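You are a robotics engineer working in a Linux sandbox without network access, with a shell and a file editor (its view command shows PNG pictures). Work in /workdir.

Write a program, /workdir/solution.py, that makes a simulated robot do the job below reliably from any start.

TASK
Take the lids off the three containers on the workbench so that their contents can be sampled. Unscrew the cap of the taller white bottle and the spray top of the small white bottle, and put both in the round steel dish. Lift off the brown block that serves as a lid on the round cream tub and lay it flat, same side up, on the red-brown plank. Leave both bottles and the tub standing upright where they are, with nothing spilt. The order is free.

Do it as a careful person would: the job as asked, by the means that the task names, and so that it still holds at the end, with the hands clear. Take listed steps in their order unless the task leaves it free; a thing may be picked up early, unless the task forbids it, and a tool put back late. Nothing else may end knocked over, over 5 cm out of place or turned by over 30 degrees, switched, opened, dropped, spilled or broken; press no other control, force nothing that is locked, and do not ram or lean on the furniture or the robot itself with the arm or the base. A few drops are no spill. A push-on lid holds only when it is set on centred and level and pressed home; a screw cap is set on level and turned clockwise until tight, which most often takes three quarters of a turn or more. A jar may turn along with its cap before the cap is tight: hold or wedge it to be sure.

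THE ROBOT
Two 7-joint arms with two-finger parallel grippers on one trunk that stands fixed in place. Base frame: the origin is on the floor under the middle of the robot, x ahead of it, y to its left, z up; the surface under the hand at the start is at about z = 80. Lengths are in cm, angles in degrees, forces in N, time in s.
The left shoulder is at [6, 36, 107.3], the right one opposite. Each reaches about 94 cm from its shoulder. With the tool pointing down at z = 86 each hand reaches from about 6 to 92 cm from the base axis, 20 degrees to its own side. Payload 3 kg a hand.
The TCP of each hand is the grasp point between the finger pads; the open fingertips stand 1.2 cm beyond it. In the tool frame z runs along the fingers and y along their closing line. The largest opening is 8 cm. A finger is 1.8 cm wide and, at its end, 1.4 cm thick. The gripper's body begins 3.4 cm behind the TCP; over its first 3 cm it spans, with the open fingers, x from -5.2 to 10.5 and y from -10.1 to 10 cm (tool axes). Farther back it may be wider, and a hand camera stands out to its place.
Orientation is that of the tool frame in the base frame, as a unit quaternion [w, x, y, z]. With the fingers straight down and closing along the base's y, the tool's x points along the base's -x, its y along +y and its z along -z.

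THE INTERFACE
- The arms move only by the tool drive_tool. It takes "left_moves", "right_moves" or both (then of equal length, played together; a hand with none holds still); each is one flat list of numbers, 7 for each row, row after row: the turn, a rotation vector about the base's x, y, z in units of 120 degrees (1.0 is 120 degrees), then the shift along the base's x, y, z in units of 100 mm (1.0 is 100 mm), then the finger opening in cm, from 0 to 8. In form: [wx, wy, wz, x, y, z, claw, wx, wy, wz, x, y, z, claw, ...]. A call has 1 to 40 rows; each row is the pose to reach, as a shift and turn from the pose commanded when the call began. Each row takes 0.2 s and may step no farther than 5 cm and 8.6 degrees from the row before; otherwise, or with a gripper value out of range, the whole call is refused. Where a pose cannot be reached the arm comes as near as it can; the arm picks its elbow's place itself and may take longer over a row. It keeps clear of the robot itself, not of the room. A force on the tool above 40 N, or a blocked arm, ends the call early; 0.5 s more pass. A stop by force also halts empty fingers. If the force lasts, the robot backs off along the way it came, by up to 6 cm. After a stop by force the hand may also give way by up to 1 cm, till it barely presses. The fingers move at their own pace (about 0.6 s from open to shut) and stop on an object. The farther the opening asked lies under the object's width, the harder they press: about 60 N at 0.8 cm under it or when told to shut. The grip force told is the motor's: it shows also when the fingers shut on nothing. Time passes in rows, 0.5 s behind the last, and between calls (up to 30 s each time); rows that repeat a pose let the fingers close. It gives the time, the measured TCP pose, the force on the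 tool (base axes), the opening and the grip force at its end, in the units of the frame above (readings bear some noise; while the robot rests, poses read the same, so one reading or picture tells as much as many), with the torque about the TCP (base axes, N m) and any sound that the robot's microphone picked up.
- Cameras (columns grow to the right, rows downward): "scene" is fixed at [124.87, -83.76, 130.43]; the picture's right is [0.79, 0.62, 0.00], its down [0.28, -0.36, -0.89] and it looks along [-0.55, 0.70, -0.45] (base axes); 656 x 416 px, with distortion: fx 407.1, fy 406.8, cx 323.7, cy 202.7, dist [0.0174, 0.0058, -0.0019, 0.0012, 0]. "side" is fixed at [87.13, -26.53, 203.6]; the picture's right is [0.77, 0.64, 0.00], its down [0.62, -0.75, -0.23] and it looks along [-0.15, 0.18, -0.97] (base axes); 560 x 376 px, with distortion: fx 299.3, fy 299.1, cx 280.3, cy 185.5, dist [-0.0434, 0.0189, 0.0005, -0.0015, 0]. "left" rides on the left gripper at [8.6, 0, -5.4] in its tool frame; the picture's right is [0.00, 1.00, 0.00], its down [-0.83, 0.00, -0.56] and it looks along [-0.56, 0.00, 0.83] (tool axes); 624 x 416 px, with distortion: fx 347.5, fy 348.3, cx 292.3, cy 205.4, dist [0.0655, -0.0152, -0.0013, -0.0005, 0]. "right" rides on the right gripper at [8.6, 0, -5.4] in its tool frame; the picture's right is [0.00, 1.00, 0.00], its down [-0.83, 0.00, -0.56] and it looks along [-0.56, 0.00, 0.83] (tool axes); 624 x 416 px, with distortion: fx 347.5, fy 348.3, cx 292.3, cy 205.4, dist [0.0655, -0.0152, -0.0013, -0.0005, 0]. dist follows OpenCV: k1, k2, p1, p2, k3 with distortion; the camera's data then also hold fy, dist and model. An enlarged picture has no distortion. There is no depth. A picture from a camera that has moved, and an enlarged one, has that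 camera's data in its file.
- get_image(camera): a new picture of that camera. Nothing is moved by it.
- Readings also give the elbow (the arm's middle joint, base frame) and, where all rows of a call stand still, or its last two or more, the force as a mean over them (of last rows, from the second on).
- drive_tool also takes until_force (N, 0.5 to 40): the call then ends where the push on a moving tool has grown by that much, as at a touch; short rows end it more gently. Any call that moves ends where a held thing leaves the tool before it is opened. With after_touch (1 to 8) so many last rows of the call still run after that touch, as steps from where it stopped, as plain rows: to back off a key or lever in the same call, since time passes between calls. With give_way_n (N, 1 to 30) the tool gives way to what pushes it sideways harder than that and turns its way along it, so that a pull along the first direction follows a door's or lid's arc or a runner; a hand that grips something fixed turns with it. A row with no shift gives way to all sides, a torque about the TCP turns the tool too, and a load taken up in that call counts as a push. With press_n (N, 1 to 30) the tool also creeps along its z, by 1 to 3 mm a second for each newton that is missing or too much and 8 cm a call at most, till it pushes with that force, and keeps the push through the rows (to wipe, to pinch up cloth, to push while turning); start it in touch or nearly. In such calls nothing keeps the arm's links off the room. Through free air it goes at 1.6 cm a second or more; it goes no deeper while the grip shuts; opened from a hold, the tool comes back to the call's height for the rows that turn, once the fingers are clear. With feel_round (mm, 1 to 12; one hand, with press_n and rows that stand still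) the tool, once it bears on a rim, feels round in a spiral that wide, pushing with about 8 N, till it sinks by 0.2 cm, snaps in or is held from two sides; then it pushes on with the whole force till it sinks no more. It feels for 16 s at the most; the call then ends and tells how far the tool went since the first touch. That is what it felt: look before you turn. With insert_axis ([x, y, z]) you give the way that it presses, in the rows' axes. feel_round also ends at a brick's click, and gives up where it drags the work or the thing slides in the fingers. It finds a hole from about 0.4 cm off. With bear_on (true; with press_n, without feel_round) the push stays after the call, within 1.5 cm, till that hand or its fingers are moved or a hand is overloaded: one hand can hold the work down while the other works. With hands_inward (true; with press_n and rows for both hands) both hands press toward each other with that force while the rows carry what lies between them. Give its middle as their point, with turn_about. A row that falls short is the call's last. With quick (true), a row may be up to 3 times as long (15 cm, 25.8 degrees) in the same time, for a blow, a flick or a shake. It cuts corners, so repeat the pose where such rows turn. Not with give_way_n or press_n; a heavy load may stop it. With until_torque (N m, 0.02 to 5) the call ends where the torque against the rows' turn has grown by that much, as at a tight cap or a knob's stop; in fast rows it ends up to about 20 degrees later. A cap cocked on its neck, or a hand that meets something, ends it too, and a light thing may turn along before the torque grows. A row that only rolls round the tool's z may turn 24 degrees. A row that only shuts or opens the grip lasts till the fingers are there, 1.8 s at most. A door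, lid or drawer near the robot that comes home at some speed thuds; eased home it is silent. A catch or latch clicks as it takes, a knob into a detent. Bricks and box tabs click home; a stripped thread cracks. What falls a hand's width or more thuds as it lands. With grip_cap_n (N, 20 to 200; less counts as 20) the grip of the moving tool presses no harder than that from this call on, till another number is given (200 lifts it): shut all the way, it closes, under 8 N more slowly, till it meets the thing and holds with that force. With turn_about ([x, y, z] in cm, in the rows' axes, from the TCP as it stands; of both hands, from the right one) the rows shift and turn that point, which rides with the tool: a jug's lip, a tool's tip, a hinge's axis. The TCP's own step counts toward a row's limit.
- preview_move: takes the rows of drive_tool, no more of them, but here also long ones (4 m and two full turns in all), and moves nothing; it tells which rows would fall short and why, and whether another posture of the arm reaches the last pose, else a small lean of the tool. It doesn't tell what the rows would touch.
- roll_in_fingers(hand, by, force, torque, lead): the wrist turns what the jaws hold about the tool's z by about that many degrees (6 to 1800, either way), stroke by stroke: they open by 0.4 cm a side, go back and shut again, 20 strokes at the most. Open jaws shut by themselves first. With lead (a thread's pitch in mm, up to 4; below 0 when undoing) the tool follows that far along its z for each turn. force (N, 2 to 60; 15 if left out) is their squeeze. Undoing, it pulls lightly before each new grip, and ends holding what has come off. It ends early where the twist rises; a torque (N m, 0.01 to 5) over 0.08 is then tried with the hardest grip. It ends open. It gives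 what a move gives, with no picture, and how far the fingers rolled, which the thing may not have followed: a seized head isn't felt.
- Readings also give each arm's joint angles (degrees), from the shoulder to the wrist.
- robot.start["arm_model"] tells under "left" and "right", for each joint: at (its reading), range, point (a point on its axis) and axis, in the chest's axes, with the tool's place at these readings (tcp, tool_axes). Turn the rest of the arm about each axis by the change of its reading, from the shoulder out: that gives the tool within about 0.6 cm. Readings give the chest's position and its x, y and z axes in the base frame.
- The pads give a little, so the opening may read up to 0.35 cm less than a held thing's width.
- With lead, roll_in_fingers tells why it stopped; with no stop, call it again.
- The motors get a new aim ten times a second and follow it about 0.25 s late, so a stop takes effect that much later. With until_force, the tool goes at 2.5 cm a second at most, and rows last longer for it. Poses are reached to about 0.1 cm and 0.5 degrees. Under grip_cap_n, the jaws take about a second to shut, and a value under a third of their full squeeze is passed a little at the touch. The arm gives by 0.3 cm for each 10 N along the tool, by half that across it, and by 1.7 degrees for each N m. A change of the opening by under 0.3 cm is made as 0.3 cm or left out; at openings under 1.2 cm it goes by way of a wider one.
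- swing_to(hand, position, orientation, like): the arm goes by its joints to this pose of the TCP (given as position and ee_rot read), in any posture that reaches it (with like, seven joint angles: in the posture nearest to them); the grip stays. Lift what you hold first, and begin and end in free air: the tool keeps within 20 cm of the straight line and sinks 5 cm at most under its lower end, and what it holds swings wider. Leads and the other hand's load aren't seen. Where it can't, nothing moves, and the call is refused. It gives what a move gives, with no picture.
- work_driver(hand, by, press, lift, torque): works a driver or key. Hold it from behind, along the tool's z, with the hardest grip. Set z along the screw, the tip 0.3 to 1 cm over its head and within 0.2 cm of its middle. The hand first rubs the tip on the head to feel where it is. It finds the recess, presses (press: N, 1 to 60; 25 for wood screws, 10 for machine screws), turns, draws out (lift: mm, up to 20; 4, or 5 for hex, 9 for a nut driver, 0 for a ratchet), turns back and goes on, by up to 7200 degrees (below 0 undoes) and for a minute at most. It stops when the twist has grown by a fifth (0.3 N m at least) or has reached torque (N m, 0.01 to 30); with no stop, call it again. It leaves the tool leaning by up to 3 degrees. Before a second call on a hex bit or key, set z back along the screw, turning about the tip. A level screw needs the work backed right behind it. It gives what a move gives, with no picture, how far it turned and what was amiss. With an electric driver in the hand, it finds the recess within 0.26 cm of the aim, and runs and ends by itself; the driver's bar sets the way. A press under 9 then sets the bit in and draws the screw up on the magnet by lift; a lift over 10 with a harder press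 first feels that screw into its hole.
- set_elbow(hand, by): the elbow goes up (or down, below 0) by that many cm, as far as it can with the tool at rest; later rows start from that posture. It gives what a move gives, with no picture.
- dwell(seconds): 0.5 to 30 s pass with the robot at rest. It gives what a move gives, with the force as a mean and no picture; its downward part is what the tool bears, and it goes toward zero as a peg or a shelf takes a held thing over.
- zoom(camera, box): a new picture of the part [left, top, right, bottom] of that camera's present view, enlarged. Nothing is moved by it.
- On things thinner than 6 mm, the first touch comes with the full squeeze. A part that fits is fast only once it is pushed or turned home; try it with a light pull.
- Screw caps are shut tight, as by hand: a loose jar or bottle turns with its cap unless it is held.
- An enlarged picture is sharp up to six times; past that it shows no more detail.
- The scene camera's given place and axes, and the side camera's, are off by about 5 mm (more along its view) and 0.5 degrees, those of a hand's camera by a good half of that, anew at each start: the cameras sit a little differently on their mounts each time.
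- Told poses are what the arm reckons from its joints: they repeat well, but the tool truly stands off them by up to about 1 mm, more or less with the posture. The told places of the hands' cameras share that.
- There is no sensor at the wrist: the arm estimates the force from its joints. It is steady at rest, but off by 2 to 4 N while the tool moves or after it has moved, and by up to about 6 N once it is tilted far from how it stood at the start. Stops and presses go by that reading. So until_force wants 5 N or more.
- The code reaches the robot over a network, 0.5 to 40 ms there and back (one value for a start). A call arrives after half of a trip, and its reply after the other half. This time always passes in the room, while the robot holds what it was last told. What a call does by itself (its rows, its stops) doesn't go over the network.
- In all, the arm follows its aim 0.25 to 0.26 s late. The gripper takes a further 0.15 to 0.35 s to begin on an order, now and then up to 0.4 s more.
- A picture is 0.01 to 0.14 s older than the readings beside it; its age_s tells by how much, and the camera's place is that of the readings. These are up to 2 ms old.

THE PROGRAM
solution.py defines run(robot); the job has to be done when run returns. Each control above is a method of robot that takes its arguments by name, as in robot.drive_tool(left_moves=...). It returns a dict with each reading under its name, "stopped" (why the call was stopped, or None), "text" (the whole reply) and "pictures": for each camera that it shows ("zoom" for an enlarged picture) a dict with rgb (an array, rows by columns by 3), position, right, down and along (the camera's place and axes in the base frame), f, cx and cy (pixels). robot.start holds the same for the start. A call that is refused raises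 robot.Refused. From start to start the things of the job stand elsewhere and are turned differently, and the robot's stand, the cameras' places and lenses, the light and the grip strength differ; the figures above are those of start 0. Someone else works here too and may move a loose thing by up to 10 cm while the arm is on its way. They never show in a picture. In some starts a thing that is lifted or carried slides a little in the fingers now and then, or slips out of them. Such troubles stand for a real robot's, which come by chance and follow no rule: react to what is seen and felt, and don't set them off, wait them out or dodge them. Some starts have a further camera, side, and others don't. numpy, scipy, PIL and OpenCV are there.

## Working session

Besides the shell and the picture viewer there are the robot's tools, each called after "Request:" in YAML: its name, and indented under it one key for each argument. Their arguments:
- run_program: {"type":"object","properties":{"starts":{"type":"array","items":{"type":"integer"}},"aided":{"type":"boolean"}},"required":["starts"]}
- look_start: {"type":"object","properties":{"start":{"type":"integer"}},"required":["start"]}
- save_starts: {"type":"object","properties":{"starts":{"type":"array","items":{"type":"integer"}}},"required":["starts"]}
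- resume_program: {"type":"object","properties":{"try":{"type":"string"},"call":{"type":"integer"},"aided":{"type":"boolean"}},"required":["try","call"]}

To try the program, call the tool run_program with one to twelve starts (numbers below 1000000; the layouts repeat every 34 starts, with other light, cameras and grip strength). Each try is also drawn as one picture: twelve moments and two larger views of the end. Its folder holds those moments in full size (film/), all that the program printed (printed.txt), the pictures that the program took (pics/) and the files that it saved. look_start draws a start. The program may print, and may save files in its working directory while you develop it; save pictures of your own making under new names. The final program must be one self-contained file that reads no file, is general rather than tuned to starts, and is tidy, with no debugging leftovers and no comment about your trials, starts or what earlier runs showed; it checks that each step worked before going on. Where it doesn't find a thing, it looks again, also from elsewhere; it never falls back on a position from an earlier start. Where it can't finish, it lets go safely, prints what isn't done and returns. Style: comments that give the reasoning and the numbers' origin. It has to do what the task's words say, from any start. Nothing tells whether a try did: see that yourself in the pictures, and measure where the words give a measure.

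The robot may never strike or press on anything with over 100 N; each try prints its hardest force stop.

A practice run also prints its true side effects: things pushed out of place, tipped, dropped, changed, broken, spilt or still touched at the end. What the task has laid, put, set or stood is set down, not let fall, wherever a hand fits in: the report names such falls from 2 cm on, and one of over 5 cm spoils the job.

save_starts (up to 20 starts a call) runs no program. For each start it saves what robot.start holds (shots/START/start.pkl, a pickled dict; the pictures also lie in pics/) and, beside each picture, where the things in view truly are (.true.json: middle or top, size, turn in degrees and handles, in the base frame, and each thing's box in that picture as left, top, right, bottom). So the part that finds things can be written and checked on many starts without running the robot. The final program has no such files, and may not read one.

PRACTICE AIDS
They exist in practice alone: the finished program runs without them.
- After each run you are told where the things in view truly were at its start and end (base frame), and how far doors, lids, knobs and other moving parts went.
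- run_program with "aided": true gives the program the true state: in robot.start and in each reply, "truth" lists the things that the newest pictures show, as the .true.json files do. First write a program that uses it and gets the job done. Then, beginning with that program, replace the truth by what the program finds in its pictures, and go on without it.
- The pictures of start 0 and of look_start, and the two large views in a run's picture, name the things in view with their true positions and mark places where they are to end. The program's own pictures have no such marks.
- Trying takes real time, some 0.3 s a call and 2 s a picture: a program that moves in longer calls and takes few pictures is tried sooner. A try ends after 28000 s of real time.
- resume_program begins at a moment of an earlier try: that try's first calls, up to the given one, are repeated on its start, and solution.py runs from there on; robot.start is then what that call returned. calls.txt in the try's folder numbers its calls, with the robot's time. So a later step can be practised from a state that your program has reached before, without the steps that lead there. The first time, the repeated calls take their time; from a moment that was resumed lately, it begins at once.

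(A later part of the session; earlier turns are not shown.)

```bash
cd /workdir && cat runs/082_start1131/printed.txt | head -60
```

```text
(no output)
```

```bash
cd /workdir && cat src/5_motion.py
```

```text
# ---------------------------------------------------------------- moving the hands

ROW_TIME = 0.2      # s for each row of drive_tool


class Hand:
    """One arm's controls.  rig holds the robot, its last readings and the known things."""

    def __init__(self, rig, side):
        self.rig, self.side = rig, side
        self.kin = Kinematics(rig.reading, side)
        self.aim = self.pose            # the commanded pose, from which drive_tool's rows count
        self.claw = 8.0
        self.bottle = None              # the bottle that the fingers were shut on, until they are rid of it

    def read(self, name):
        return np.array(self.rig.reading[f"{self.side}_{name}"])

    @property
    def pose(self):
        w, x, y, z = self.read("ee_rot")
        return self.read("position"), Rotation.from_quat([x, y, z, w]).as_matrix()

    @property
    def joints(self):
        return self.read("joint angles")

    @property
    def balls(self):
        return self.kin.balls(self.joints)[0], self.kin.radius

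    @property
    def is_level(self):
        return self.aim[1][2, 2] > -0.5

    def holds(self, width):
        """Whether the fingers press on something about that wide (the pads give by up to 0.35)."""
        return -0.5 < self.read("finger_gap") - width < 0.4 and self.read("finger_force") > 8

    def drive(self, poses, **options):
        """Play the poses as rows.  Gives why the robot stopped early, or None."""
        for first in range(0, len(poses), 40):
            rows = [[*Rotation.from_matrix(axes @ self.aim[1].T).as_rotvec(degrees=True) / 120,
                     *(position - self.aim[0]) / 10, self.claw] for position, axes in poses[first:first + 40]]
            stopped = self.rig.call("drive_tool", **{f"{self.side}_moves": np.ravel(rows).tolist()}, **options)
            self.aim = self.pose if stopped else poses[first:first + 40][-1]
            if stopped:
                return stopped
        return None

    def go(self, *poses, step=4.0, **options):
        """Go through the poses along straight lines; anything met on the way is trouble."""
        stopped = self.drive(along([self.aim, *poses], step, 8.0)[1:], **options)
        miss = np.linalg.norm(self.pose[0] - poses[-1][0])
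        if stopped or miss > 1.0:
            self.aim = self.pose
            raise Trouble(f"the {self.side} hand did not arrive: {stopped or 'out of reach'}")

    def nudge(self, shift, **options):
        self.go((self.aim[0] + shift, self.aim[1]), **options)

    def descend(self, pose):
        """The last few cm down round a thing.  Should a finger land on something, the hand backs off at once."""
        start = self.aim
        try:
            self.go(pose, until_force=10)
        except Trouble:
            self.drive(between(self.aim, start, 2.0, 8.0))
            raise

    def regain_aim(self):
        """Go back to where the hand was meant to be: at a stop by force it may give way by up to 1."""
        meant = self.aim
        if np.linalg.norm(self.pose[0] - meant[0]) > 0.4:
            self.aim = self.pose
            self.go(meant, step=0.5)

    def rise(self, height=HOVER_Z):
        if self.aim[0][2] < BENCH + height - 0.5:
            self.go(raised(self.aim, height))

    def set_claw(self, opening, force=None):
        self.claw = opening
        self.drive([self.aim], **({"grip_cap_n": force} if force else {}))

    def clamp(self):
        """Shut softly, then hard: jaws that meet a bottle's thin wall at speed sink into it and may cling."""
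        self.set_claw(0.0, force=20)
        self.set_claw(0.0, force=200)

    def slide_off(self):
        """Open by 1 only and slide the pads off backward: a thing can cling to a pad, and a finger
        that opened wide would take it along."""
        self.set_claw(min(8.0, float(self.read("finger_gap")) + 1.0))
        self.nudge(STAND_OFF * (-self.aim[1][:, 2] if self.is_level else UP), step=0.8)

    def glide(self, pose, speed):
        """A straight move that starts and ends softly and peaks at that speed in cm/s."""
        (start, axes), shift = self.aim, pose[0] - self.aim[0]
        ramp = np.linspace(0, np.pi, 4 + int(np.pi / 2 * np.linalg.norm(shift) / (ROW_TIME * speed)))
        stopped = self.drive([(start + shift * t, axes) for t in (1 - np.cos(ramp[1:])) / 2])
        if stopped:
            raise Trouble(f"the {self.side} hand did not arrive: {stopped}")

    def touch_down(self, height):
        """Lower to that TCP height and up to 0.2 beyond, ending at the first touch.  The force
        reading wanders by up to 4 in motion, hence 7.  The last 0.5 goes slower still, since a hard
        thing on a hard floor gives a jolt in proportion to the speed."""
        near, end = raised(self.aim, height + 0.3), raised(self.aim, height - 0.2)
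        self.drive(between(self.aim, near, 0.16, 8.0) + between(near, end, 0.05, 8.0), until_force=7)

    def travel(self, pose, joints):
        """Go to a pose in free air and take up that posture.  The arm swings by its joints, at the
        lowest of several heights at which the swing keeps 3 from everything."""
        posts, other = posts_of(self.rig.things), self.rig.other(self).balls
        best = None
        for height in (HOVER_Z, HOVER_Z + 7, HOVER_Z + 14, HOVER_Z + 22):
            ends = [self.kin.follow(along([end, raised(end, max(height, end[0][2] - BENCH))]), q)
                    for end, q in ((self.aim, self.joints), (pose, joints))]
            if all(len(end) for end in ends):
                swing = np.linspace(ends[0][0, -1], ends[1][0, -1], 25)
                room = self.kin.room(swing, posts, other)
                if best is None or room > best[0]:
                    best = room, height, swing
                if room >= 3:
                    break
        # From a tight spot, a swing that gets no tighter will do.
        if best is None or best[0] < min(0.0, self.kin.room(self.joints[None], posts, other) - 0.5):
            raise Trouble(f"no free way for the {self.side} hand")
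        _, height, swing = best
        self.rise(height)
        # Short swings cannot stray far from the way that was checked.
        pieces = int(np.ceil(max(1.0, np.abs(swing[-1] - swing[0])[:6].max() / 70)))
        for q in np.linspace(swing[0], swing[-1], pieces + 1)[1:]:
            position, axes = self.kin.pose(q)
            x, y, z, w = Rotation.from_matrix(axes).as_quat()
            stopped = self.rig.call("swing_to", hand=self.side, position=position.tolist(),
                                    orientation=[float(v) for v in (w, x, y, z)], like=q.tolist())
            self.aim = self.pose
            if stopped:
                raise Trouble(f"the {self.side} arm's swing was stopped: {stopped}")
        self.go(pose)

    def first_free(self, poses, clear_of=None):
        """The first of the poses that the arm reaches with room to spare, as (pose, joints), or None."""
        posts, other = posts_of(self.rig.things), self.rig.other(self).balls
        for pose in poses:
            paths = [path for path in self.kin.follow([pose], np.vstack([self.joints, self.kin.guesses(pose)]))
                     if self.kin.room(path, posts, other) >= 3
                     and (clear_of is None or self.kin.room(path, posts, clear_of) >= 3)]
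            if paths:
                # An upright elbow (joint 3 near 0) first, then the shortest swing.
                path = min(paths, key=lambda p: 3 * abs(p[0, 2]) + np.abs(p[0] - self.joints).max() / 3)
                return pose, path[0]
        return None

    def visit(self, poses, clear_of=None):
        goal = self.first_free(poses, clear_of)
        if goal is None:
            raise Trouble(f"the {self.side} hand finds no place to go")
        self.travel(*goal)

    def park(self):
        """Out of the other arm's way: high up in front of its own shoulder."""
        y = self.kin.shoulder[1]
        poses = [(at_height((42, y + np.sign(y) * out), 38), pointing_down(0)) for out in (4, 14)]
        if np.linalg.norm(self.aim[0] - poses[0][0]) > 0.1:
            self.visit(poses)
```

```bash
cd /workdir && sed -n 1,330p src/6_task.py
```

```text
# ---------------------------------------------------------------- the job

CARRY_STEP = 2.0    # cm a row with a load: slow enough that a thing that slips out does not roll far
GENTLE = 30         # grip on a bottle's bare wall where no torque is needed: pads sink into it and may cling
IN_PLACE = 1.2      # a bottle this near to its spot is left there; a quarter of what the task allows


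class Job:
    def __init__(self, robot):
        self.robot, self.reading = robot, dict(robot.start)
        self.left, self.right = Hand(self, "left"), Hand(self, "right")
        self.things = {}            # name: place
        self.lost = set()           # things that have left their place there and have to be sought
        self.loosened = set()       # bottles whose top has had its first stroke
        self.opened = set()         # bottles whose top is off
        self.homes = {}             # bottle: where it stood before a hand took hold of it
        self.opening = None         # how the hands work on the bottle that is being held

    def call(self, control, **arguments):
        try:
            self.reading.update(getattr(self.robot, control)(**arguments))
        except self.robot.Refused as refusal:
            raise Trouble(f"{control} was refused: {refusal}") from refusal
        return self.reading["stopped"]

    def other(self, hand):
        return self.right if hand is self.left else self.left

    def knows(self, name):
        return name in self.things and name not in self.lost

    def in_dish(self, name):
        return name in TOPS and self.knows(name) and self.things[name][3] == DISH_FLOOR

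    def view(self, hand, name):
        """Look at a thing from over the bench, once whatever was lost has been sought."""
        if name not in self.things:
            self.lost.add(name)
        for key in SURE:
            if key in self.lost and key not in TOPS:
                self.eyes.hunt(key)
        self.other(hand).park()
        headings = (-30, -60, 0, 30, -90) if hand is self.left else (20, 0, 50, -30)
        hand.visit(viewpoints(self.things[name], headings))
        return self.eyes.look(hand, need=name)

    def confirm(self, hand, name, planned, measure=True):
        """Look again on the way to a thing; gives its fresh place unless it or a neighbour has been moved."""
        self.eyes.look(hand, need=name if measure else None)
        for key, place in planned.items():
            limit = 2 * MOVED if key == "block" else MOVED      # a leaning block's place varies with the view
            moved = (key in self.lost and key not in TOPS) or distance(self.things[key], place) > limit
            if moved and distance(place, planned[name]) < 45:
                raise Trouble(f"the {key} has been moved")
        return self.things[name]

    def in_hand(self, hand, name):
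        """Note a thing as hanging in the hand.  It counts as lost until it has been set down: if it
        slips out, the search begins here."""
        position, axes = hand.pose
        foot = position[2] - BENCH - (BLOCK_GRIP if name == "block" else 1.0)
        self.things[name] = np.array([*position[:2], bearing(axes[:, 1]) + 90, foot])
        self.lost.add(name)

    def carry(self, hand, name, way):
        try:
            hand.go(*way, step=CARRY_STEP)
        finally:
            self.in_hand(hand, name)

    def set_down(self, hand, name, height, width, foot):
        """Lower the thing in the hand until it touches, let go and rise."""
        hand.touch_down(height)
        if not hand.holds(width):
            raise Trouble(f"the {name} slipped out")
        self.things[name][3] = foot
        self.lost.discard(name)
        self.let_go(hand)
        hand.rise()

    def let_go(self, hand):
        """Take the fingers off what they hold.  A bottle that comes along is put back and let go anew."""
        grasp = hand.aim
        if hand.read("finger_gap") < 1.0:   # whatever it was has slipped out
            hand.bottle = None
        for _ in range(3):
            hand.slide_off()
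            if not (hand.bottle and self.eyes.came_along(hand, grasp)):
                hand.bottle = None
                if hand.is_level:
                    hand.set_claw(8.0)      # the fingertips are still beside the bottle as they rise
                return
            hand.go(grasp, step=0.8)
            hand.set_claw(0.0, force=20)    # this centres it again
            if hand.is_level:
                self.peel_off_holder()
        raise Trouble(f"the {hand.bottle} clings to the {hand.side} hand")

    def give_up(self, hand):
        """Set down whatever the hand holds where it is, and let go."""
        if hand.claw == 0 and not hand.is_level and hand.read("finger_gap") > 1.0:
            hand.touch_down(1.5)            # at the lowest, the fingertips end just over the bench
        if hand.claw == 0 or hand.aim[0][2] < BENCH + HOVER_Z - 0.5:
            self.let_go(hand)

    # ------------------------------------------------------------ the block

    def block_is_laid(self):
        """Whether it lies on the plank, with its middle so far in that nothing juts out."""
        if not (self.knows("block") and self.knows("plank")):
            return False
        block = self.things["block"]
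        off = np.abs(offset_from(self.things["plank"], block))
        return block[3] == PLANK[2] and (off < (PLANK - BLOCK)[:2] / 2).all()

    def lay_block(self):
        hand = self.right
        self.view(hand, "plank")
        self.view(hand, "block")
        if self.block_is_laid():
            return
        planned = dict(self.things)
        plan = plan_block(hand.kin, planned)
        if plan is None:
            raise Trouble("no way to take the block to the plank")
        grasp, shift, spin, joints = plan
        off = grasp[0] - at_height(planned["block"], 0)
        hand.set_claw(8.0)
        hand.travel(raised(grasp, HOVER_Z), joints)
        for height in (HOVER_Z, grasp[0][2] - BENCH + 5.5):
            hand.go(raised(grasp, height))
            grasp = at_height(self.confirm(hand, "block", planned), 0) + off, grasp[1]
        hand.go((grasp[0] + 4 * UP, grasp[1]))
        hand.descend(grasp)
        hand.set_claw(0.0, force=200)
        if not hand.holds(BLOCK[1]):
            raise Trouble("the fingers missed the block")
        way = block_way(grasp, self.things, shift, spin)
        self.carry(hand, "block", way[:-1])
        if not self.eyes.shows_plank(hand):
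            self.carry(hand, "block", way[-2::-1])      # back to where it lay safely
            raise Trouble("the plank has been moved")
        self.set_down(hand, "block", PLANK[2] + BLOCK_GRIP, BLOCK[1], PLANK[2])
        self.things["block"][:2] -= (turn("z", spin) @ off)[:2]
        self.eyes.look(hand, need="block")
        self.view(hand, "plank")
        if not self.block_is_laid():
            raise Trouble("the block does not lie squarely on the plank")

    # ------------------------------------------------------------ the bottles

    def shift_bottle(self, name, goal):
        """Carry a bottle by its top to goal, just clear of the bench."""
        hand, bottle = self.left, BOTTLES[name]
        planned = dict(self.things)
        bare = name in self.opened
        height, width = bottle.neck_z if bare else bottle.grip_z, 2 * bottle.lid_radius - 0.4 * bare
        plan = plan_shift(hand.kin, bottle, planned[name], goal, posts_of(planned, [name]), self.eyes.is_bare)
        if plan is None:
            raise Trouble(f"no free way to carry the {name}")
        poses, joints = plan
        axes = poses[0][1]
        hand.set_claw(6.0)
        hand.travel((at_height(planned[name], HOVER_Z), axes), joints)
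        place = self.confirm(hand, name, planned)
        hand.go((at_height(place, height + 4.5), axes))
        place = self.confirm(hand, name, planned)
        hand.descend((at_height(place, height), axes))
        hand.set_claw(0.0, force=GENTLE if bare else 200)
        if not hand.holds(width):
            raise Trouble(f"the fingers missed the {name}")
        hand.bottle = name
        self.homes.setdefault(name, place[:2])
        try:
            hand.nudge(CARRY_LIFT * UP)
            for start, end in zip(poses[::2], poses[1::2]):
                hand.go((hand.aim[0], start[1]))
                hand.glide(raised(end, height + CARRY_LIFT), speed=6.0)
        finally:
            self.things[name] = np.array([*hand.pose[0][:2], 0.0, 0.0])
            hand.drive([raised(hand.aim, height)])
        self.let_go(hand)
        hand.rise()
        self.eyes.look(hand, need=name)
        if distance(self.things[name], goal) > IN_PLACE:
            raise Trouble(f"the {name} did not get there")

    def hold_bottle(self, name, plan):
        """Bring the right hand's fingers round the bottle while the left hand's camera watches."""
        hand, planned = self.right, dict(self.things)
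        hover, short, _ = hold_poses(planned[name], plan.hold_heading)
        holder = hand.kin.balls(plan.hold_joints)[0], hand.kin.radius
        self.left.visit(viewpoints(planned[name], (-90, -60, -120, -30)), clear_of=holder)
        hand.set_claw(8.0)
        hand.travel(hover, plan.hold_joints)
        place = self.confirm(self.left, name, planned)
        _, short, _ = hold_poses(place, plan.hold_heading)
        hand.go(raised(short, 17.0))        # still over the bottle's top
        from_above = self.confirm(self.left, name, planned)[:2]
        hand.go(short, step=1.5)
        # The hand's own camera tells left from right well, but depth only half as well as the other one.
        place, ahead = self.confirm(hand, name, planned)[:2], direction(plan.hold_heading)[:2]
        place = place + ahead * ((from_above - place) @ ahead)
        hand.go(hold_poses(place, plan.hold_heading)[2], step=1.0)
        hand.clamp()
        if not hand.holds(2 * BOTTLES[name].radius):
            raise Trouble(f"the holding hand missed the {name}")
        hand.bottle, self.opening = name, plan
        self.homes.setdefault(name, place)

    def unscrew(self, name, plan):
        """Turn the top off stroke by stroke; ends with it in the left hand, clear of the neck."""
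        hand, bottle = self.left, BOTTLES[name]
        planned = dict(self.things)
        top = at_height(self.right.aim[0], bottle.grip_z)       # the holding pads have centred the bottle
        first = pointing_down(plan.turn_heading, plan.turn_lean)
        open_claw = 2 * bottle.lid_radius + 1.2
        hand.set_claw(open_claw + 0.6)
        hand.travel(raised((top, first), HOVER_Z), plan.turn_joints)
        self.confirm(hand, name, planned, measure=False)
        hand.go((top + 4.5 * UP, first))
        hand.descend((top, first))
        pitch = 0.4 * plan.stroke / 360         # the thread rises 0.4 a turn
        for turned in range(0, 900, plan.stroke):       # the thread is about one turn long; allow for slip
            hand.set_claw(0.0, force=200)
            if not hand.holds(2 * bottle.lid_radius):
                raise Trouble(f"the fingers missed the {bottle.lid}")
            # Once the top is loose, 0.25 more than the thread's rise keeps a pull of 3 on it, so
            # that it comes off where the thread ends instead of being wrenched there.  A loose
            # top takes 0.15 N m, a tight one 0.7.
            loose = name in self.loosened
            shares = np.linspace(0, 1, int(plan.stroke / 7.5) + 1)[1:]
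            rows = [(top + (pitch + 0.25 * loose) * min(1.0, 0.4 + share) * UP, turn("z", share * plan.stroke) @ first)
                    for share in shares]
            hand.drive(rows, **({"until_torque": 0.6} if loose else {}))
            self.loosened.add(name)
            dbg("stroke", name, hand)  #dev
            if self.comes_off(bottle):
                self.opened.add(name)
                return
            hand.set_claw(open_claw)
            self.right.regain_aim()
            top = top + pitch * UP * (turned < 360)
            hand.go((top, first))
        raise Trouble(f"the {bottle.lid} does not come off")

    def comes_off(self, bottle):
        """Pull lightly at the top, and lift it clear of the neck if it follows.  A pull of 0.7 parts
        the hands by as much if it is free; if the thread holds, both hands rise together."""
        hand, start = self.left, self.left.aim
        apart = hand.pose[0][2] - self.right.pose[0][2]
        hand.drive([(start[0] + 0.7 * UP, start[1])])
        dbg("pull", hand.pose[0][2] - self.right.pose[0][2] - apart, hand)  #dev
        if hand.pose[0][2] - self.right.pose[0][2] < apart + 0.7 / 2:
            hand.drive([(start[0] - 0.25 * UP, start[1])])      # no pull is left when the fingers open
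            return False
        stopped = hand.drive(between(hand.aim, raised(hand.aim, bottle.grip_z + 2.5), 0.5, 8.0), until_force=10)
        if not hand.holds(2 * bottle.lid_radius):
            raise Trouble(f"the {bottle.lid} slipped out")
        if stopped:         # the thread holds after all: it was the bottle that slid in the holding pads
            self.stand_bottle(bottle, start[0][2] - BENCH - 0.25)
        return not stopped

    def stand_bottle(self, bottle, height):
        """The holding pads ease off while the left hand lowers the bottle by its top onto the bench."""
        self.right.set_claw(2 * bottle.radius + 0.4)
        self.right.regain_aim()
        self.left.touch_down(height)
        self.right.clamp()
        if not self.right.holds(2 * bottle.radius):
            raise Trouble(f"the holding hand lost the {self.right.bottle}")

    def put_in_dish(self, lid):
        """Set the top in the left hand down in the dish, following the dish if that has been moved."""
        hand, width = self.left, float(self.left.read("finger_gap"))
        self.in_hand(hand, lid)
        for _ in range(4):
            dish = self.things["dish"]
            taken = [self.things[key] for key in filter(self.in_dish, TOPS)]
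            way = plan_dish(hand.kin, hand.aim, hand.joints, self.things, taken, self.right.balls)
            if way is None:
                raise Trouble("no way to the dish")
            self.carry(hand, lid, way[:-1])
            try:
                self.eyes.look(hand, need="dish")
            except Trouble:
                self.seek_dish(lid)
                continue
            if distance(self.things["dish"], dish) < MOVED:
                break
        else:
            raise Trouble("the dish does not stay in one place")
        self.set_down(hand, lid, DISH_GRIP, width, DISH_FLOOR)
        if not self.eyes.finds_in_dish(self.eyes.look(hand, need="dish"), lid):
            self.lost.add(lid)
            raise Trouble(f"the {lid} does not show in the dish")

    def seek_dish(self, lid):
        """Find the dish again with the top still in the hand."""
        hand, start = self.left, raised(self.left.aim, HOVER_Z)
        del self.things[lid]
        try:
            self.leave_bottle()
            self.view(hand, "dish")
        except Trouble:
            hand.visit([start])         # where the dish was, there is room to set the top down
            raise
        finally:
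            self.in_hand(hand, lid)

    def leave_bottle(self):
        """The holding hand lets go, once the other is out of its way."""
        self.left.park()
        self.give_up(self.right)
        self.right.rise()

    def peel_off_holder(self):
        """The left hand keeps the bottle upright while the holding pad that clings to it is pulled
        away, which takes about 25.  Both close along that pull, so that the bottle cannot swing."""
        left, right, plan = self.left, self.right, self.opening
        name, grasp = right.bottle, right.aim
        top = at_height(grasp[0], BOTTLES[name].neck_z if name in self.opened else BOTTLES[name].grip_z)
        facing = plan.hold_heading + 180 * round((plan.turn_heading - plan.hold_heading) / 180)
        axes = pointing_down(facing, plan.turn_lean)
        left.set_claw(2 * BOTTLES[name].lid_radius + 1.8)
        left.travel(raised((top, pointing_down(plan.turn_heading, plan.turn_lean)), HOVER_Z), plan.turn_joints)
        left.go((top + 4.5 * UP, axes))
```

```bash
cd /workdir && sed -n 330,700p src/6_task.py; cat dev/build.sh; ls dev
```

```text
        left.go((top + 4.5 * UP, axes))
        left.descend((top, axes))
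        left.clamp()
        left.bottle = name
        right.set_claw(8.0)
        for _ in range(5):
            pull = right.read("contact_force") @ grasp[1][:, 1]
            dbg("peel", pull, right)  #dev
            if abs(pull) < 6:               # within what the reading wanders
                break
            right.drive([(right.aim[0] - 0.5 * np.sign(pull) * grasp[1][:, 1], grasp[1])])
        right.drive([grasp])
        self.let_go(left)
        left.park()

    def open_bottle(self, name):
        bottle, arms = BOTTLES[name], (self.left.kin, self.right.kin)
        self.view(self.left, "dish")
        view = self.view(self.left, name)
        if name in self.homes and not self.eyes.top_is_on(view, name):      # it came off in a failed attempt
            self.opened.add(name)
            return
        plan = plan_opening(*arms, bottle, self.things[name][:2], posts_of(self.things, [name]))
        if plan is None:
            spot = plan_station(*arms, bottle, self.things[name][:2], posts_of(self.things, [name]), self.eyes.is_bare)
            if spot is None:
                raise Trouble(f"no spot where both hands can work on the {name}")
            self.shift_bottle(name, spot)
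            plan = plan_opening(*arms, bottle, self.things[name][:2], posts_of(self.things, [name]))
            if plan is None:
                raise Trouble(f"the hands cannot work on the {name} here")
        self.hold_bottle(name, plan)
        self.unscrew(name, plan)
        self.put_in_dish(bottle.lid)
        self.leave_bottle()

    def fetch_top(self, name):
        """Find the bottle's top, which has slipped out, and put it in the dish."""
        hand, lid = self.left, BOTTLES[name].lid
        if self.eyes.top_is_on(self.view(hand, name), name):        # it fell back on the neck
            self.opened.discard(name)
            self.things.pop(lid, None)
            return
        # The other top's edges might pass for this one's: if that is in the dish, the bench is searched first.
        view = self.view(hand, "dish")
        if not any(map(self.in_dish, TOPS)) and self.eyes.finds_in_dish(view, lid):
            return
        try:
            if not self.knows(lid):
                self.eyes.hunt(lid)
        except Trouble:
            if self.eyes.finds_in_dish(view, lid):
                return
            raise
        self.view(hand, lid)
        if plan_pickup(hand.kin, lid, self.things) is None:
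            self.make_room(lid)
        planned = dict(self.things)
        plan = plan_pickup(hand.kin, lid, planned)
        if plan is None:
            raise Trouble(f"no way to take the {lid} where it lies")
        grasp, joints = plan
        hand.set_claw(5.0)
        hand.travel(raised(grasp, HOVER_Z), joints)
        for over in (14.0, 5.0):
            hand.go((grasp[0] + over * UP, grasp[1]))
            grasp = np.r_[self.confirm(hand, lid, planned)[:2], grasp[0][2]], grasp[1]
        hand.go((grasp[0] + 3.5 * UP, grasp[1]))
        hand.descend(grasp)
        hand.set_claw(0.0, force=200)
        if hand.read("finger_gap") < 1.0:
            raise Trouble(f"the fingers missed the {lid}")
        self.put_in_dish(lid)

    def make_room(self, lid):
        """If a bottle bars the way to a top on the bench, carry it aside; it is put back later."""
        arm, top = self.left.kin, self.things[lid]
        name = min(BOTTLES, key=lambda key: distance(self.things.get(key, (0, 0)), top))
        bottle, place, posts = BOTTLES[name], self.things[name], posts_of(self.things, [name])
        for reach, veer in itertools.product((6, 10), (0, 30, -30, 60, -60, 90, -90)):
            spot = place + np.r_[reach * direction(bearing(place - top) + veer), 0]
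            ways = (plan_shift(arm, bottle, a, b, posts, self.eyes.is_bare) for a, b in ((place, spot), (spot, place)))
            free = self.eyes.is_bare(spot) and post_clearance(at_height(spot, 0)[None], bottle.radius, posts) > 2
            if free and plan_pickup(arm, lid, {**self.things, name: spot}) and all(ways):
                self.shift_bottle(name, spot)
                return

    def put_back(self, name):
        self.view(self.left, name)
        if distance(self.things[name], self.homes[name]) > IN_PLACE:
            self.shift_bottle(name, self.homes[name])
        del self.homes[name]

    # ------------------------------------------------------------ the whole

    def steps_left(self):
        """What is still to do, as (what that means, step, its arguments)."""
        if not self.eyes.overview:
            return [("the bench has not been looked over", self.eyes.survey)]
        steps = [] if self.block_is_laid() else [("the block is not on the plank", self.lay_block)]
        for name, bottle in BOTTLES.items():
            if name not in self.opened:
                steps.append((f"the {name} is still shut", self.open_bottle, name))
            elif not self.in_dish(bottle.lid):
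                steps.append((f"the {bottle.lid} is not in the dish", self.fetch_top, name))
            if name in self.homes:
                steps.append((f"the {name} is not back in its place", self.put_back, name))
        return steps

    def inspect(self):
        """Look the finished work over; whatever is amiss shows up in steps_left."""
        for name in (*BOTTLES, "dish"):
            self.view(self.left, name)
        for name in ("tub", "plank", "block"):
            self.view(self.right, name)

    def work(self):
        """Take the steps that are left, each up to five times, then look the work over.  With a
        bottle stuck to a hand, nothing more can be done safely."""
        failures = collections.Counter()
        inspected = False
        while not (self.left.bottle or self.right.bottle):
            # A step that has failed twice waits for the others, which may clear its way.
            steps = [step for step in self.steps_left() if failures[step[0]] < 5]
            steps.sort(key=lambda step: failures[step[0]] // 2)
            if not steps and (inspected or failures["inspect"] >= 2):
                return
            label, step, *arguments = steps[0] if steps else ("inspect", self.inspect)
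            dbg("step", label, self.left)  #dev
            try:
                step(*arguments)
                inspected = not steps
            except (Trouble, LookupError, ValueError, cv2.error) as trouble:    # the latter from an unusable picture
                print(f"{trouble}; looking again")
                failures[label] += 1
                self.get_clear()

    def get_clear(self):
        """Let go and withdraw both hands, the upper one first.  One stage's failure does not bar the
        next, but a hand never leaves with a bottle on it."""
        for hand, stage in itertools.product((self.left, self.right), (self.give_up, Hand.rise, Hand.park)):
            hand.aim = hand.pose
            try:
                if stage == self.give_up or not hand.bottle:
                    stage(hand)
            except Trouble as trouble:
                print(trouble)


def run(robot):
    job = Job(robot)
    instrument(job)  #dev
    job.work()
    job.get_clear()
    for label, *_ in job.steps_left():
        print("not done:", label)
    for hand in (job.left, job.right):
        if hand.bottle:
            print(f"not done: the {hand.side} hand is not clear of the {hand.bottle}")
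cd /workdir
# dev build (with logger) by default; "final" strips it
if [ "$1" = final ]; then cat src/1_head.py src/2_kin.py src/3_vision.py src/4_plan.py src/3b_eyes.py src/5_motion.py src/6_task.py | grep -v '#dev$' > solution.py
else cat src/1_head.py src/2_kin.py src/3_vision.py src/4_plan.py src/3b_eyes.py src/5_motion.py src/6_task.py dev/logger.py $1 > solution.py; fi
python -m pyflakes solution.py 2>/dev/null || python -m py_compile solution.py
base.py
build.sh
build_aided.sh
cling.py
data.py
ed.py
endcheck.py
exp_cl.py
exp_dish.py
exp_left.py
exp_left2.py
exp_neck.py
exp_rise.py
exp_rise2.py
exp_stat.py
f1.py
final_a.py
final_b.py
final_c.py
final_d.py
final_e.py
grid.py
h1.py
hs.py
inj_blockonly.py
inj_cling.py
inj_drop.py
inj_lift.py
inj_move.py
inj_move2.py
inj_near.py
kin.py
lib0.py
lib_c.py
lib_d.py
logger.py
m_left.png
m_scene.png
m_side.png
mont.py
o0.txt
o1.txt
plank1.py
plank2.py
plank3.py
probe.py
probe2.py
probe3.py
probe4.py
probe5.py
src_c
src_d
statsum.py
stub_eyes.py
sum.py
t1.py
t2.py
t3.py
t4.py
t5.py
t6.py
t7.py
tab.py
v.png
v1.py
v10.py
v11.py
v2.png
v2.py
v3.py
v4.py
v5.py
v6.py
v7.py
v8.py
v9.py
vis.py
```

```bash
cd /workdir; cat dev/probe5.py; cat dev/exp_cl.py; sed -n 40,104p runs/082_start1131/calls.txt | tr '\n' ';'; ls runs/082_start1131 runs/082_start1131/pics | head -60
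```

```text
import numpy as np
from scipy.spatial.transform import Rotation
def run(robot):
    r=robot.start
    def show(tag,r):
        print(tag,r['stopped'],r['right_position'],r['right_contact_force'],r['right_wrist_torque'],r['right_finger_gap'],r['right_finger_force'])
        robot.get_image(camera='right')
    show('start',r); print(r['right_ee_rot'])
    w,x,y,z=r['right_ee_rot']; A=Rotation.from_quat([x,y,z,w]).as_matrix()
    claw=r['right_finger_gap']+1
    r=robot.drive_tool(right_moves=[0,0,0,0,0,0,claw]); show('open',r)
    rows=[[0,0,0,*(-2.5*s*A[:,2]/10),claw] for s in (.25,.5,.75,1)]
    r=robot.drive_tool(right_moves=np.ravel(rows).tolist()); show('back',r)
    r=robot.drive_tool(right_moves=[0,0,0,0,0,0,8]); show('wide',r)
    rows=[[0,0,0,0,0,1.71*s,8] for s in (.2,.4,.6,.8,1)]
    r=robot.drive_tool(right_moves=np.ravel(rows).tolist()); show('up',r)


def run(robot):
    job=Job(robot); instrument(job); L,R=job.left,job.right; R.claw=0.0; name='spray bottle'
    job.things.update({'tall bottle':np.array([76.9,13.3,0,0]),'tub':np.array([73,-10,0,0.]),'dish':np.array([59.8,32,0,0]),name:np.array([65.7,9.3,0,0])})
    job.opened.update(BOTTLES); R.bottle=name
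    plan=plan_opening(L.kin,R.kin,BOTTLES[name],job.things[name][:2],posts_of(job.things,[name]))
    plan.turn_heading+=0-plan.hold_heading; plan.hold_heading=0; job.opening=plan
    try: job.leave_bottle()
    except Trouble as t: print(t)
    job.get_clear(); print(L.bottle,R.bottle)
40 62.0 s drive_tool;41 66.3 s drive_tool;42 66.3 s get_image;43 71.0 s drive_tool;44 71.9 s drive_tool;45 73.2 s drive_tool;46 74.8 s drive_tool;47 74.8 s get_image;48 78.8 s swing_to;49 79.5 s drive_tool;50 79.5 s get_image;51 81.0 s swing_to;52 81.7 s drive_tool;53 83.9 s swing_to;54 84.6 s drive_tool;55 84.6 s get_image;56 87.0 s swing_to;57 87.7 s drive_tool;58 87.7 s get_image;59 90.8 s swing_to;60 91.5 s drive_tool;61 92.5 s drive_tool;62 95.0 s swing_to;63 97.3 s swing_to;64 98.0 s drive_tool;65 98.0 s get_image;66 99.0 s drive_tool;67 99.0 s get_image;68 101.2 s drive_tool;69 101.2 s get_image;70 102.4 s drive_tool;71 105.5 s drive_tool;72 106.7 s drive_tool;73 108.0 s drive_tool;74 110.6 s swing_to;75 111.4 s drive_tool;76 111.4 s get_image;77 112.3 s drive_tool;78 114.6 s drive_tool;79 115.9 s drive_tool;80 118.8 s drive_tool;81 119.5 s drive_tool;82 120.2 s drive_tool;83 122.2 s drive_tool;84 125.1 s drive_tool;85 126.2 s drive_tool;86 129.1 s drive_tool;87 129.8 s drive_tool;88 130.5 s drive_tool;89 131.6 s drive_tool;90 134.5 s drive_tool;91 135.6 s drive_tool;92 139.3 s drive_tool;93 140.7 s drive_tool;94 141.8 s drive_tool;95 153.7 s drive_tool;96 153.7 s get_image;97 162.3 s drive_tool;98 163.2 s drive_tool;99 164.5 s drive_tool;100 166.0 s drive_tool;101 166.0 s get_image;102 168.6 s swing_to;103 169.3 s drive_tool;104 170.4 s drive_tool;runs/082_start1131:
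calls.txt
film
film.png
pics
printed.txt
solution.py

runs/082_start1131/pics:
000_left.json
000_left.png
000_right.json
000_right.png
000_scene.json
000_scene.png
000_side.json
000_side.png
001_left.json
001_left.png
004_left.json
004_left.png
008_left.json
008_left.png
011_left.json
011_left.png
015_right.json
015_right.png
018_right.json
018_right.png
022_right.json
022_right.png
025_right.json
025_right.png
032_right.json
032_right.png
035_right.json
035_right.png
041_right.json
041_right.png
043_right.json
043_right.png
050_right.json
050_right.png
056_right.json
056_right.png
060_right.json
060_right.png
066_left.json
066_left.png
069_left.json
069_left.png
078_left.json
078_left.png
080_left.json
080_left.png
082_right.json
082_right.png
091_left.json
091_left.png
116_left.json
```

```bash
cd /workdir && cat > dev/probe6.py <<'E'
import numpy as np
from scipy.spatial.transform import Rotation
def run(robot):
    r=robot.start
    def show(tag,r):
        print(tag,r['stopped'] if 'stopped' in r else None,r['right_position'],r['right_contact_force'],r['right_wrist_torque'],r['right_finger_gap'],r['right_finger_force'])
        g=robot.get_image(camera='scene')
        t=g['truth']
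        for k in (t if isinstance(t,list) else t.get('scene',t)):
            if 'bottle' in str(k)[:80]: print('   ',str(k)[:230])
    show('start',r); print(r['right_ee_rot'])
    w,x,y,z=r['right_ee_rot']; A=Rotation.from_quat([x,y,z,w]).as_matrix()
    claw=r['right_finger_gap']+1
    r=robot.drive_tool(right_moves=[0,0,0,0,0,0,claw]); show('open',r)
    rows=[[0,0,0,*(-2.5*s*A[:,2]/10),claw] for s in (.25,.5,.75,1)]
    r=robot.drive_tool(right_moves=np.ravel(rows).tolist()); show('back',r)
    r=robot.drive_tool(right_moves=[0,0,0,0,0,0,8]); show('wide',r)
E
cp dev/probe6.py solution.py; grep -n "STAND_OFF *=" src/*.py
```

```text
src/4_plan.py:6:STAND_OFF = 2.5     # the level hand comes down this far short of the bottle, then moves in
```

Request:
resume_program:
  try: "082_start1131"
  call: 103
  aided: true

```text
start 1131: the program ran to its end; ended at 173 s after 7 calls; force stops 0; side effects: none; picture: runs/083_start1131/film.png
truly, at the start (base frame, cm): refill bottle middle [70.8, 18.5, 87.4], turned 68.0 degrees; steel parts dish middle [68.7, 64.6, 81.9], turned 123.0 degrees; small spray bottle middle [51.6, 28.0, 85.1], turned 32.0 degrees; sanding block middle [68.0, 0.0, 90.0], turned 90.0 degrees; hardwood plank middle [65.7, -29.6, 80.9], turned 161.0 degrees; spray button middle [51.6, 28.0, 91.5], slid to -0.0 (shut 0.0, open 0.4); sprayer collar middle [51.6, 28.0, 89.8], turned 32.0 degrees; bottle cap middle [70.8, 18.5, 94.3], turned 68.0 degrees; screw tub middle [68.0, 0.0, 84.3], turned 90.0 degrees
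truly, at the end (base frame, cm): refill bottle middle [69.9, 17.8, 87.4], turned 90.0 degrees; steel parts dish middle [68.7, 64.6, 81.9], turned 123.0 degrees; small spray bottle middle [51.6, 28.0, 85.1], turned 32.0 degrees; sanding block middle [65.9, -29.5, 83.3], turned 161.0 degrees; hardwood plank middle [65.7, -29.6, 80.9], turned 161.0 degrees; screw tub middle [68.0, 0.0, 84.3], turned 90.0 degrees; sprayer collar middle [51.6, 28.0, 89.8], turned 32.0 degrees; spray button middle [51.6, 28.0, 91.5], slid to -0.0 (shut 0.0, open 0.4); edge band strip middle [102.0, 16.9, 80.6], turned 127.0 degrees; sanding pad middle [102.3, 25.0, 81.7], turned 90.0 degrees; plastic chip middle [106.9, 29.1, 80.1], turned 125.0 degrees; steel tube offcut middle [107.1, 1.9, 82.5], turned 140.0 degrees; steel rule middle [112.5, 20.0, 87.3], turned 162.0 degrees
truly, parts that move: spray button slides from 0 (shut) to 4 (open) mm: -0 at the start, -0 to -0 on the way, -0 at the end
start None [70.86, 18.47, 85.87] [0.5, 1.4, -1.3] [0.31, 0.42, 0.12] 4.72 57.5
    {'name': 'refill bottle', 'centre': [70.8, 18.5, 87.4], 'size': [4.9, 4.9, 14.8], 'yaw': 68.0, 'tilt': 0, 'foot_top_z': [80.0, 94.8]}
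    {'name': 'small spray bottle', 'centre': [51.6, 28.0, 85.1], 'size': [3.8, 3.8, 10.2], 'yaw': 32.0, 'tilt': 0, 'foot_top_z': [80.0, 90.2]}
[-0.123, 0.697, 0.122, 0.696]
open None [70.87, 18.48, 85.9] [0.4, 1.4, 0.0] [0.32, 0.44, 0.13] 5.73 0.0
    {'name': 'refill bottle', 'centre': [70.0, 17.7, 87.4], 'size': [4.9, 4.9, 14.8], 'yaw': 92.0, 'tilt': 0, 'foot_top_z': [80.0, 94.8]}
    {'name': 'small spray bottle', 'centre': [51.6, 28.0, 85.1], 'size': [3.8, 3.8, 10.2], 'yaw': 32.0, 'tilt': 0, 'foot_top_z': [80.0, 90.2]}
back None [68.57, 17.57, 85.89] [-0.4, 0.1, 1.7] [0.35, 0.48, 0.27] 5.73 0.0
    {'name': 'refill bottle', 'centre': [69.9, 17.8, 87.4], 'size': [4.9, 4.9, 14.8], 'yaw': 90.0, 'tilt': 0, 'foot_top_z': [80.0, 94.8]}
    {'name': 'small spray bottle', 'centre': [51.6, 28.0, 85.1], 'size': [3.8, 3.8, 10.2], 'yaw': 32.0, 'tilt': 0, 'foot_top_z': [80.0, 90.2]}
wide None [68.55, 17.62, 85.9] [-1.1, -0.4, 1.3] [0.25, 0.4, 0.27] 8.0 0.0
    {'name': 'refill bottle', 'centre': [69.9, 17.8, 87.4], 'size': [4.9, 4.9, 14.8], 'yaw': 90.0, 'tilt': 0, 'foot_top_z': [80.0, 94.8]}
    {'name': 'small spray bottle', 'centre': [51.6, 28.0, 85.1], 'size': [3.8, 3.8, 10.2], 'yaw': 32.0, 'tilt': 0, 'foot_top_z': [80.0, 90.2]}
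```

```bash
cd /workdir && cp dev/final_e.py solution.py && cmp solution.py dev/final_e.py && echo restored
```

```text
restored
```

```bash
cd /workdir; cat > dev/probe7.py <<'E'
import numpy as np
from scipy.spatial.transform import Rotation
def run(robot):
    r=robot.start
    def show(tag,r):
        g=robot.get_image(camera='scene')
        k=[k for k in g['truth'] if k['name']=='refill bottle'][0]
        print(tag,r['right_position'],r['right_contact_force'],r['right_wrist_torque'],r['right_finger_gap'],r['right_finger_force'],k['centre'],k['yaw'],k['tilt'])
    show('start',r)
    w,x,y,z=r['right_ee_rot']; A=Rotation.from_quat([x,y,z,w]).as_matrix()
    gap=r['right_finger_gap']
    r=robot.drive_tool(right_moves=[0,0,0,0,0,0,0],grip_cap_n=20); show('ease',r)
    for d in (.3,.6,1.0):
        claw=gap+d
        r=robot.drive_tool(right_moves=[0,0,0,0,0,0,claw]); show('open %.1f'%d,r)
    rows=[[0,0,0,*(-2.5*s*A[:,2]/10),claw] for s in (.25,.5,.75,1)]
    r=robot.drive_tool(right_moves=np.ravel(rows).tolist()); show('back',r)
    r=robot.drive_tool(right_moves=[0,0,0,0,0,0,8]); show('wide',r)
E
cp dev/probe7.py solution.py; grep -n "def plan_shift" -A48 src/4_plan.py
```

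```text
102:def plan_shift(left, bottle, start, end, posts, is_bare):
103-    """How the left hand carries a bottle by its top from start to end: (poses, joints at hover).
104-
105-    It moves along the closing line only.  Should the bottle slide down and scrape the bench, the
106-    pads' flat faces then keep it upright; across that line it would swing in them like a hinge.
107-    Where the straight way is barred, it goes round a corner and turns there."""
108-    start, end = np.array(start[:2]), np.array(end[:2])
109-    aside = direction(bearing(end - start) % 180 + 90)[:2]       # alike both ways: the way back undoes the turn
110-    # To or from a tight spot, a way that is no tighter will do.
111-    ends = np.array([at_height(start, 0), at_height(end, 0)])
112-    margin = min(MARGIN, post_clearance(ends, bottle.radius, posts) - 0.05)
113-    for detour, lean in itertools.product((0, 4, -4, 8, -8), (0, -20, 20)):
114-        corners = [start, (start + end) / 2 + detour * aside, end] if detour else [start, end]
115-        legs = list(zip(corners, corners[1:]))
116-        line = np.vstack([np.linspace(at_height(a, 0), at_height(b, 0), 20) for a, b in legs])
117-        if post_clearance(line, bottle.radius, posts) < margin or not all(map(is_bare, corners[1:-1])):
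118-            continue
119-        plans = []
120-        for facing in (90, -90):
121-            poses = [(at_height(xy, bottle.grip_z), pointing_down(bearing(b - a) + facing, lean))
122-                     for a, b in legs for xy in (a, b)]
123-            way = along([raised(poses[0], HOVER_Z), *poses, raised(poses[-1], HOVER_Z)], step=2.5)
124-            found = hand_clearance(way, posts).min() >= MARGIN and left.best_path(way, posts)
125-            if found:
126-                plans.append((found[0], poses, found[1][0]))
127-        if plans:
128-            return max(plans, key=lambda plan: plan[0])[1:]
129-    return None
130-
131-
132-def plan_station(left, right, bottle, xy, posts, is_bare):
133-    """The nearest bare spot to which a bottle can be carried and where it can be opened with room to spare."""
134-    fallback = None
135-    wider = posts + [0, 0, 0.7, 0]      # the bottle may come to stand a little off the spot
136-    for reach in (4, 7, 10, 14, 18, 23, 29):
137-        if fallback and reach > 2 * fallback[1]:
138-            break
139-        plans = []
140-        for heading in range(90, 331, 30):
141-            spot = np.asarray(xy[:2]) + reach * direction(heading)[:2]
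142-            opening = is_bare(spot) and plan_opening(left, right, bottle, spot, wider)
143-            if opening and all(plan_shift(left, bottle, a, b, wider, is_bare) for a, b in ((xy, spot), (spot, xy))):
144-                plans.append((opening.merit, spot))
145-        if plans:
146-            merit, spot = max(plans, key=lambda plan: plan[0])
147-            if merit > 8.0:             # of 12 at most: gaps of 2 and more, joints with slack, long strokes
148-                return spot
149-            fallback = fallback or (spot, reach)
150-    return fallback and fallback[0]
```

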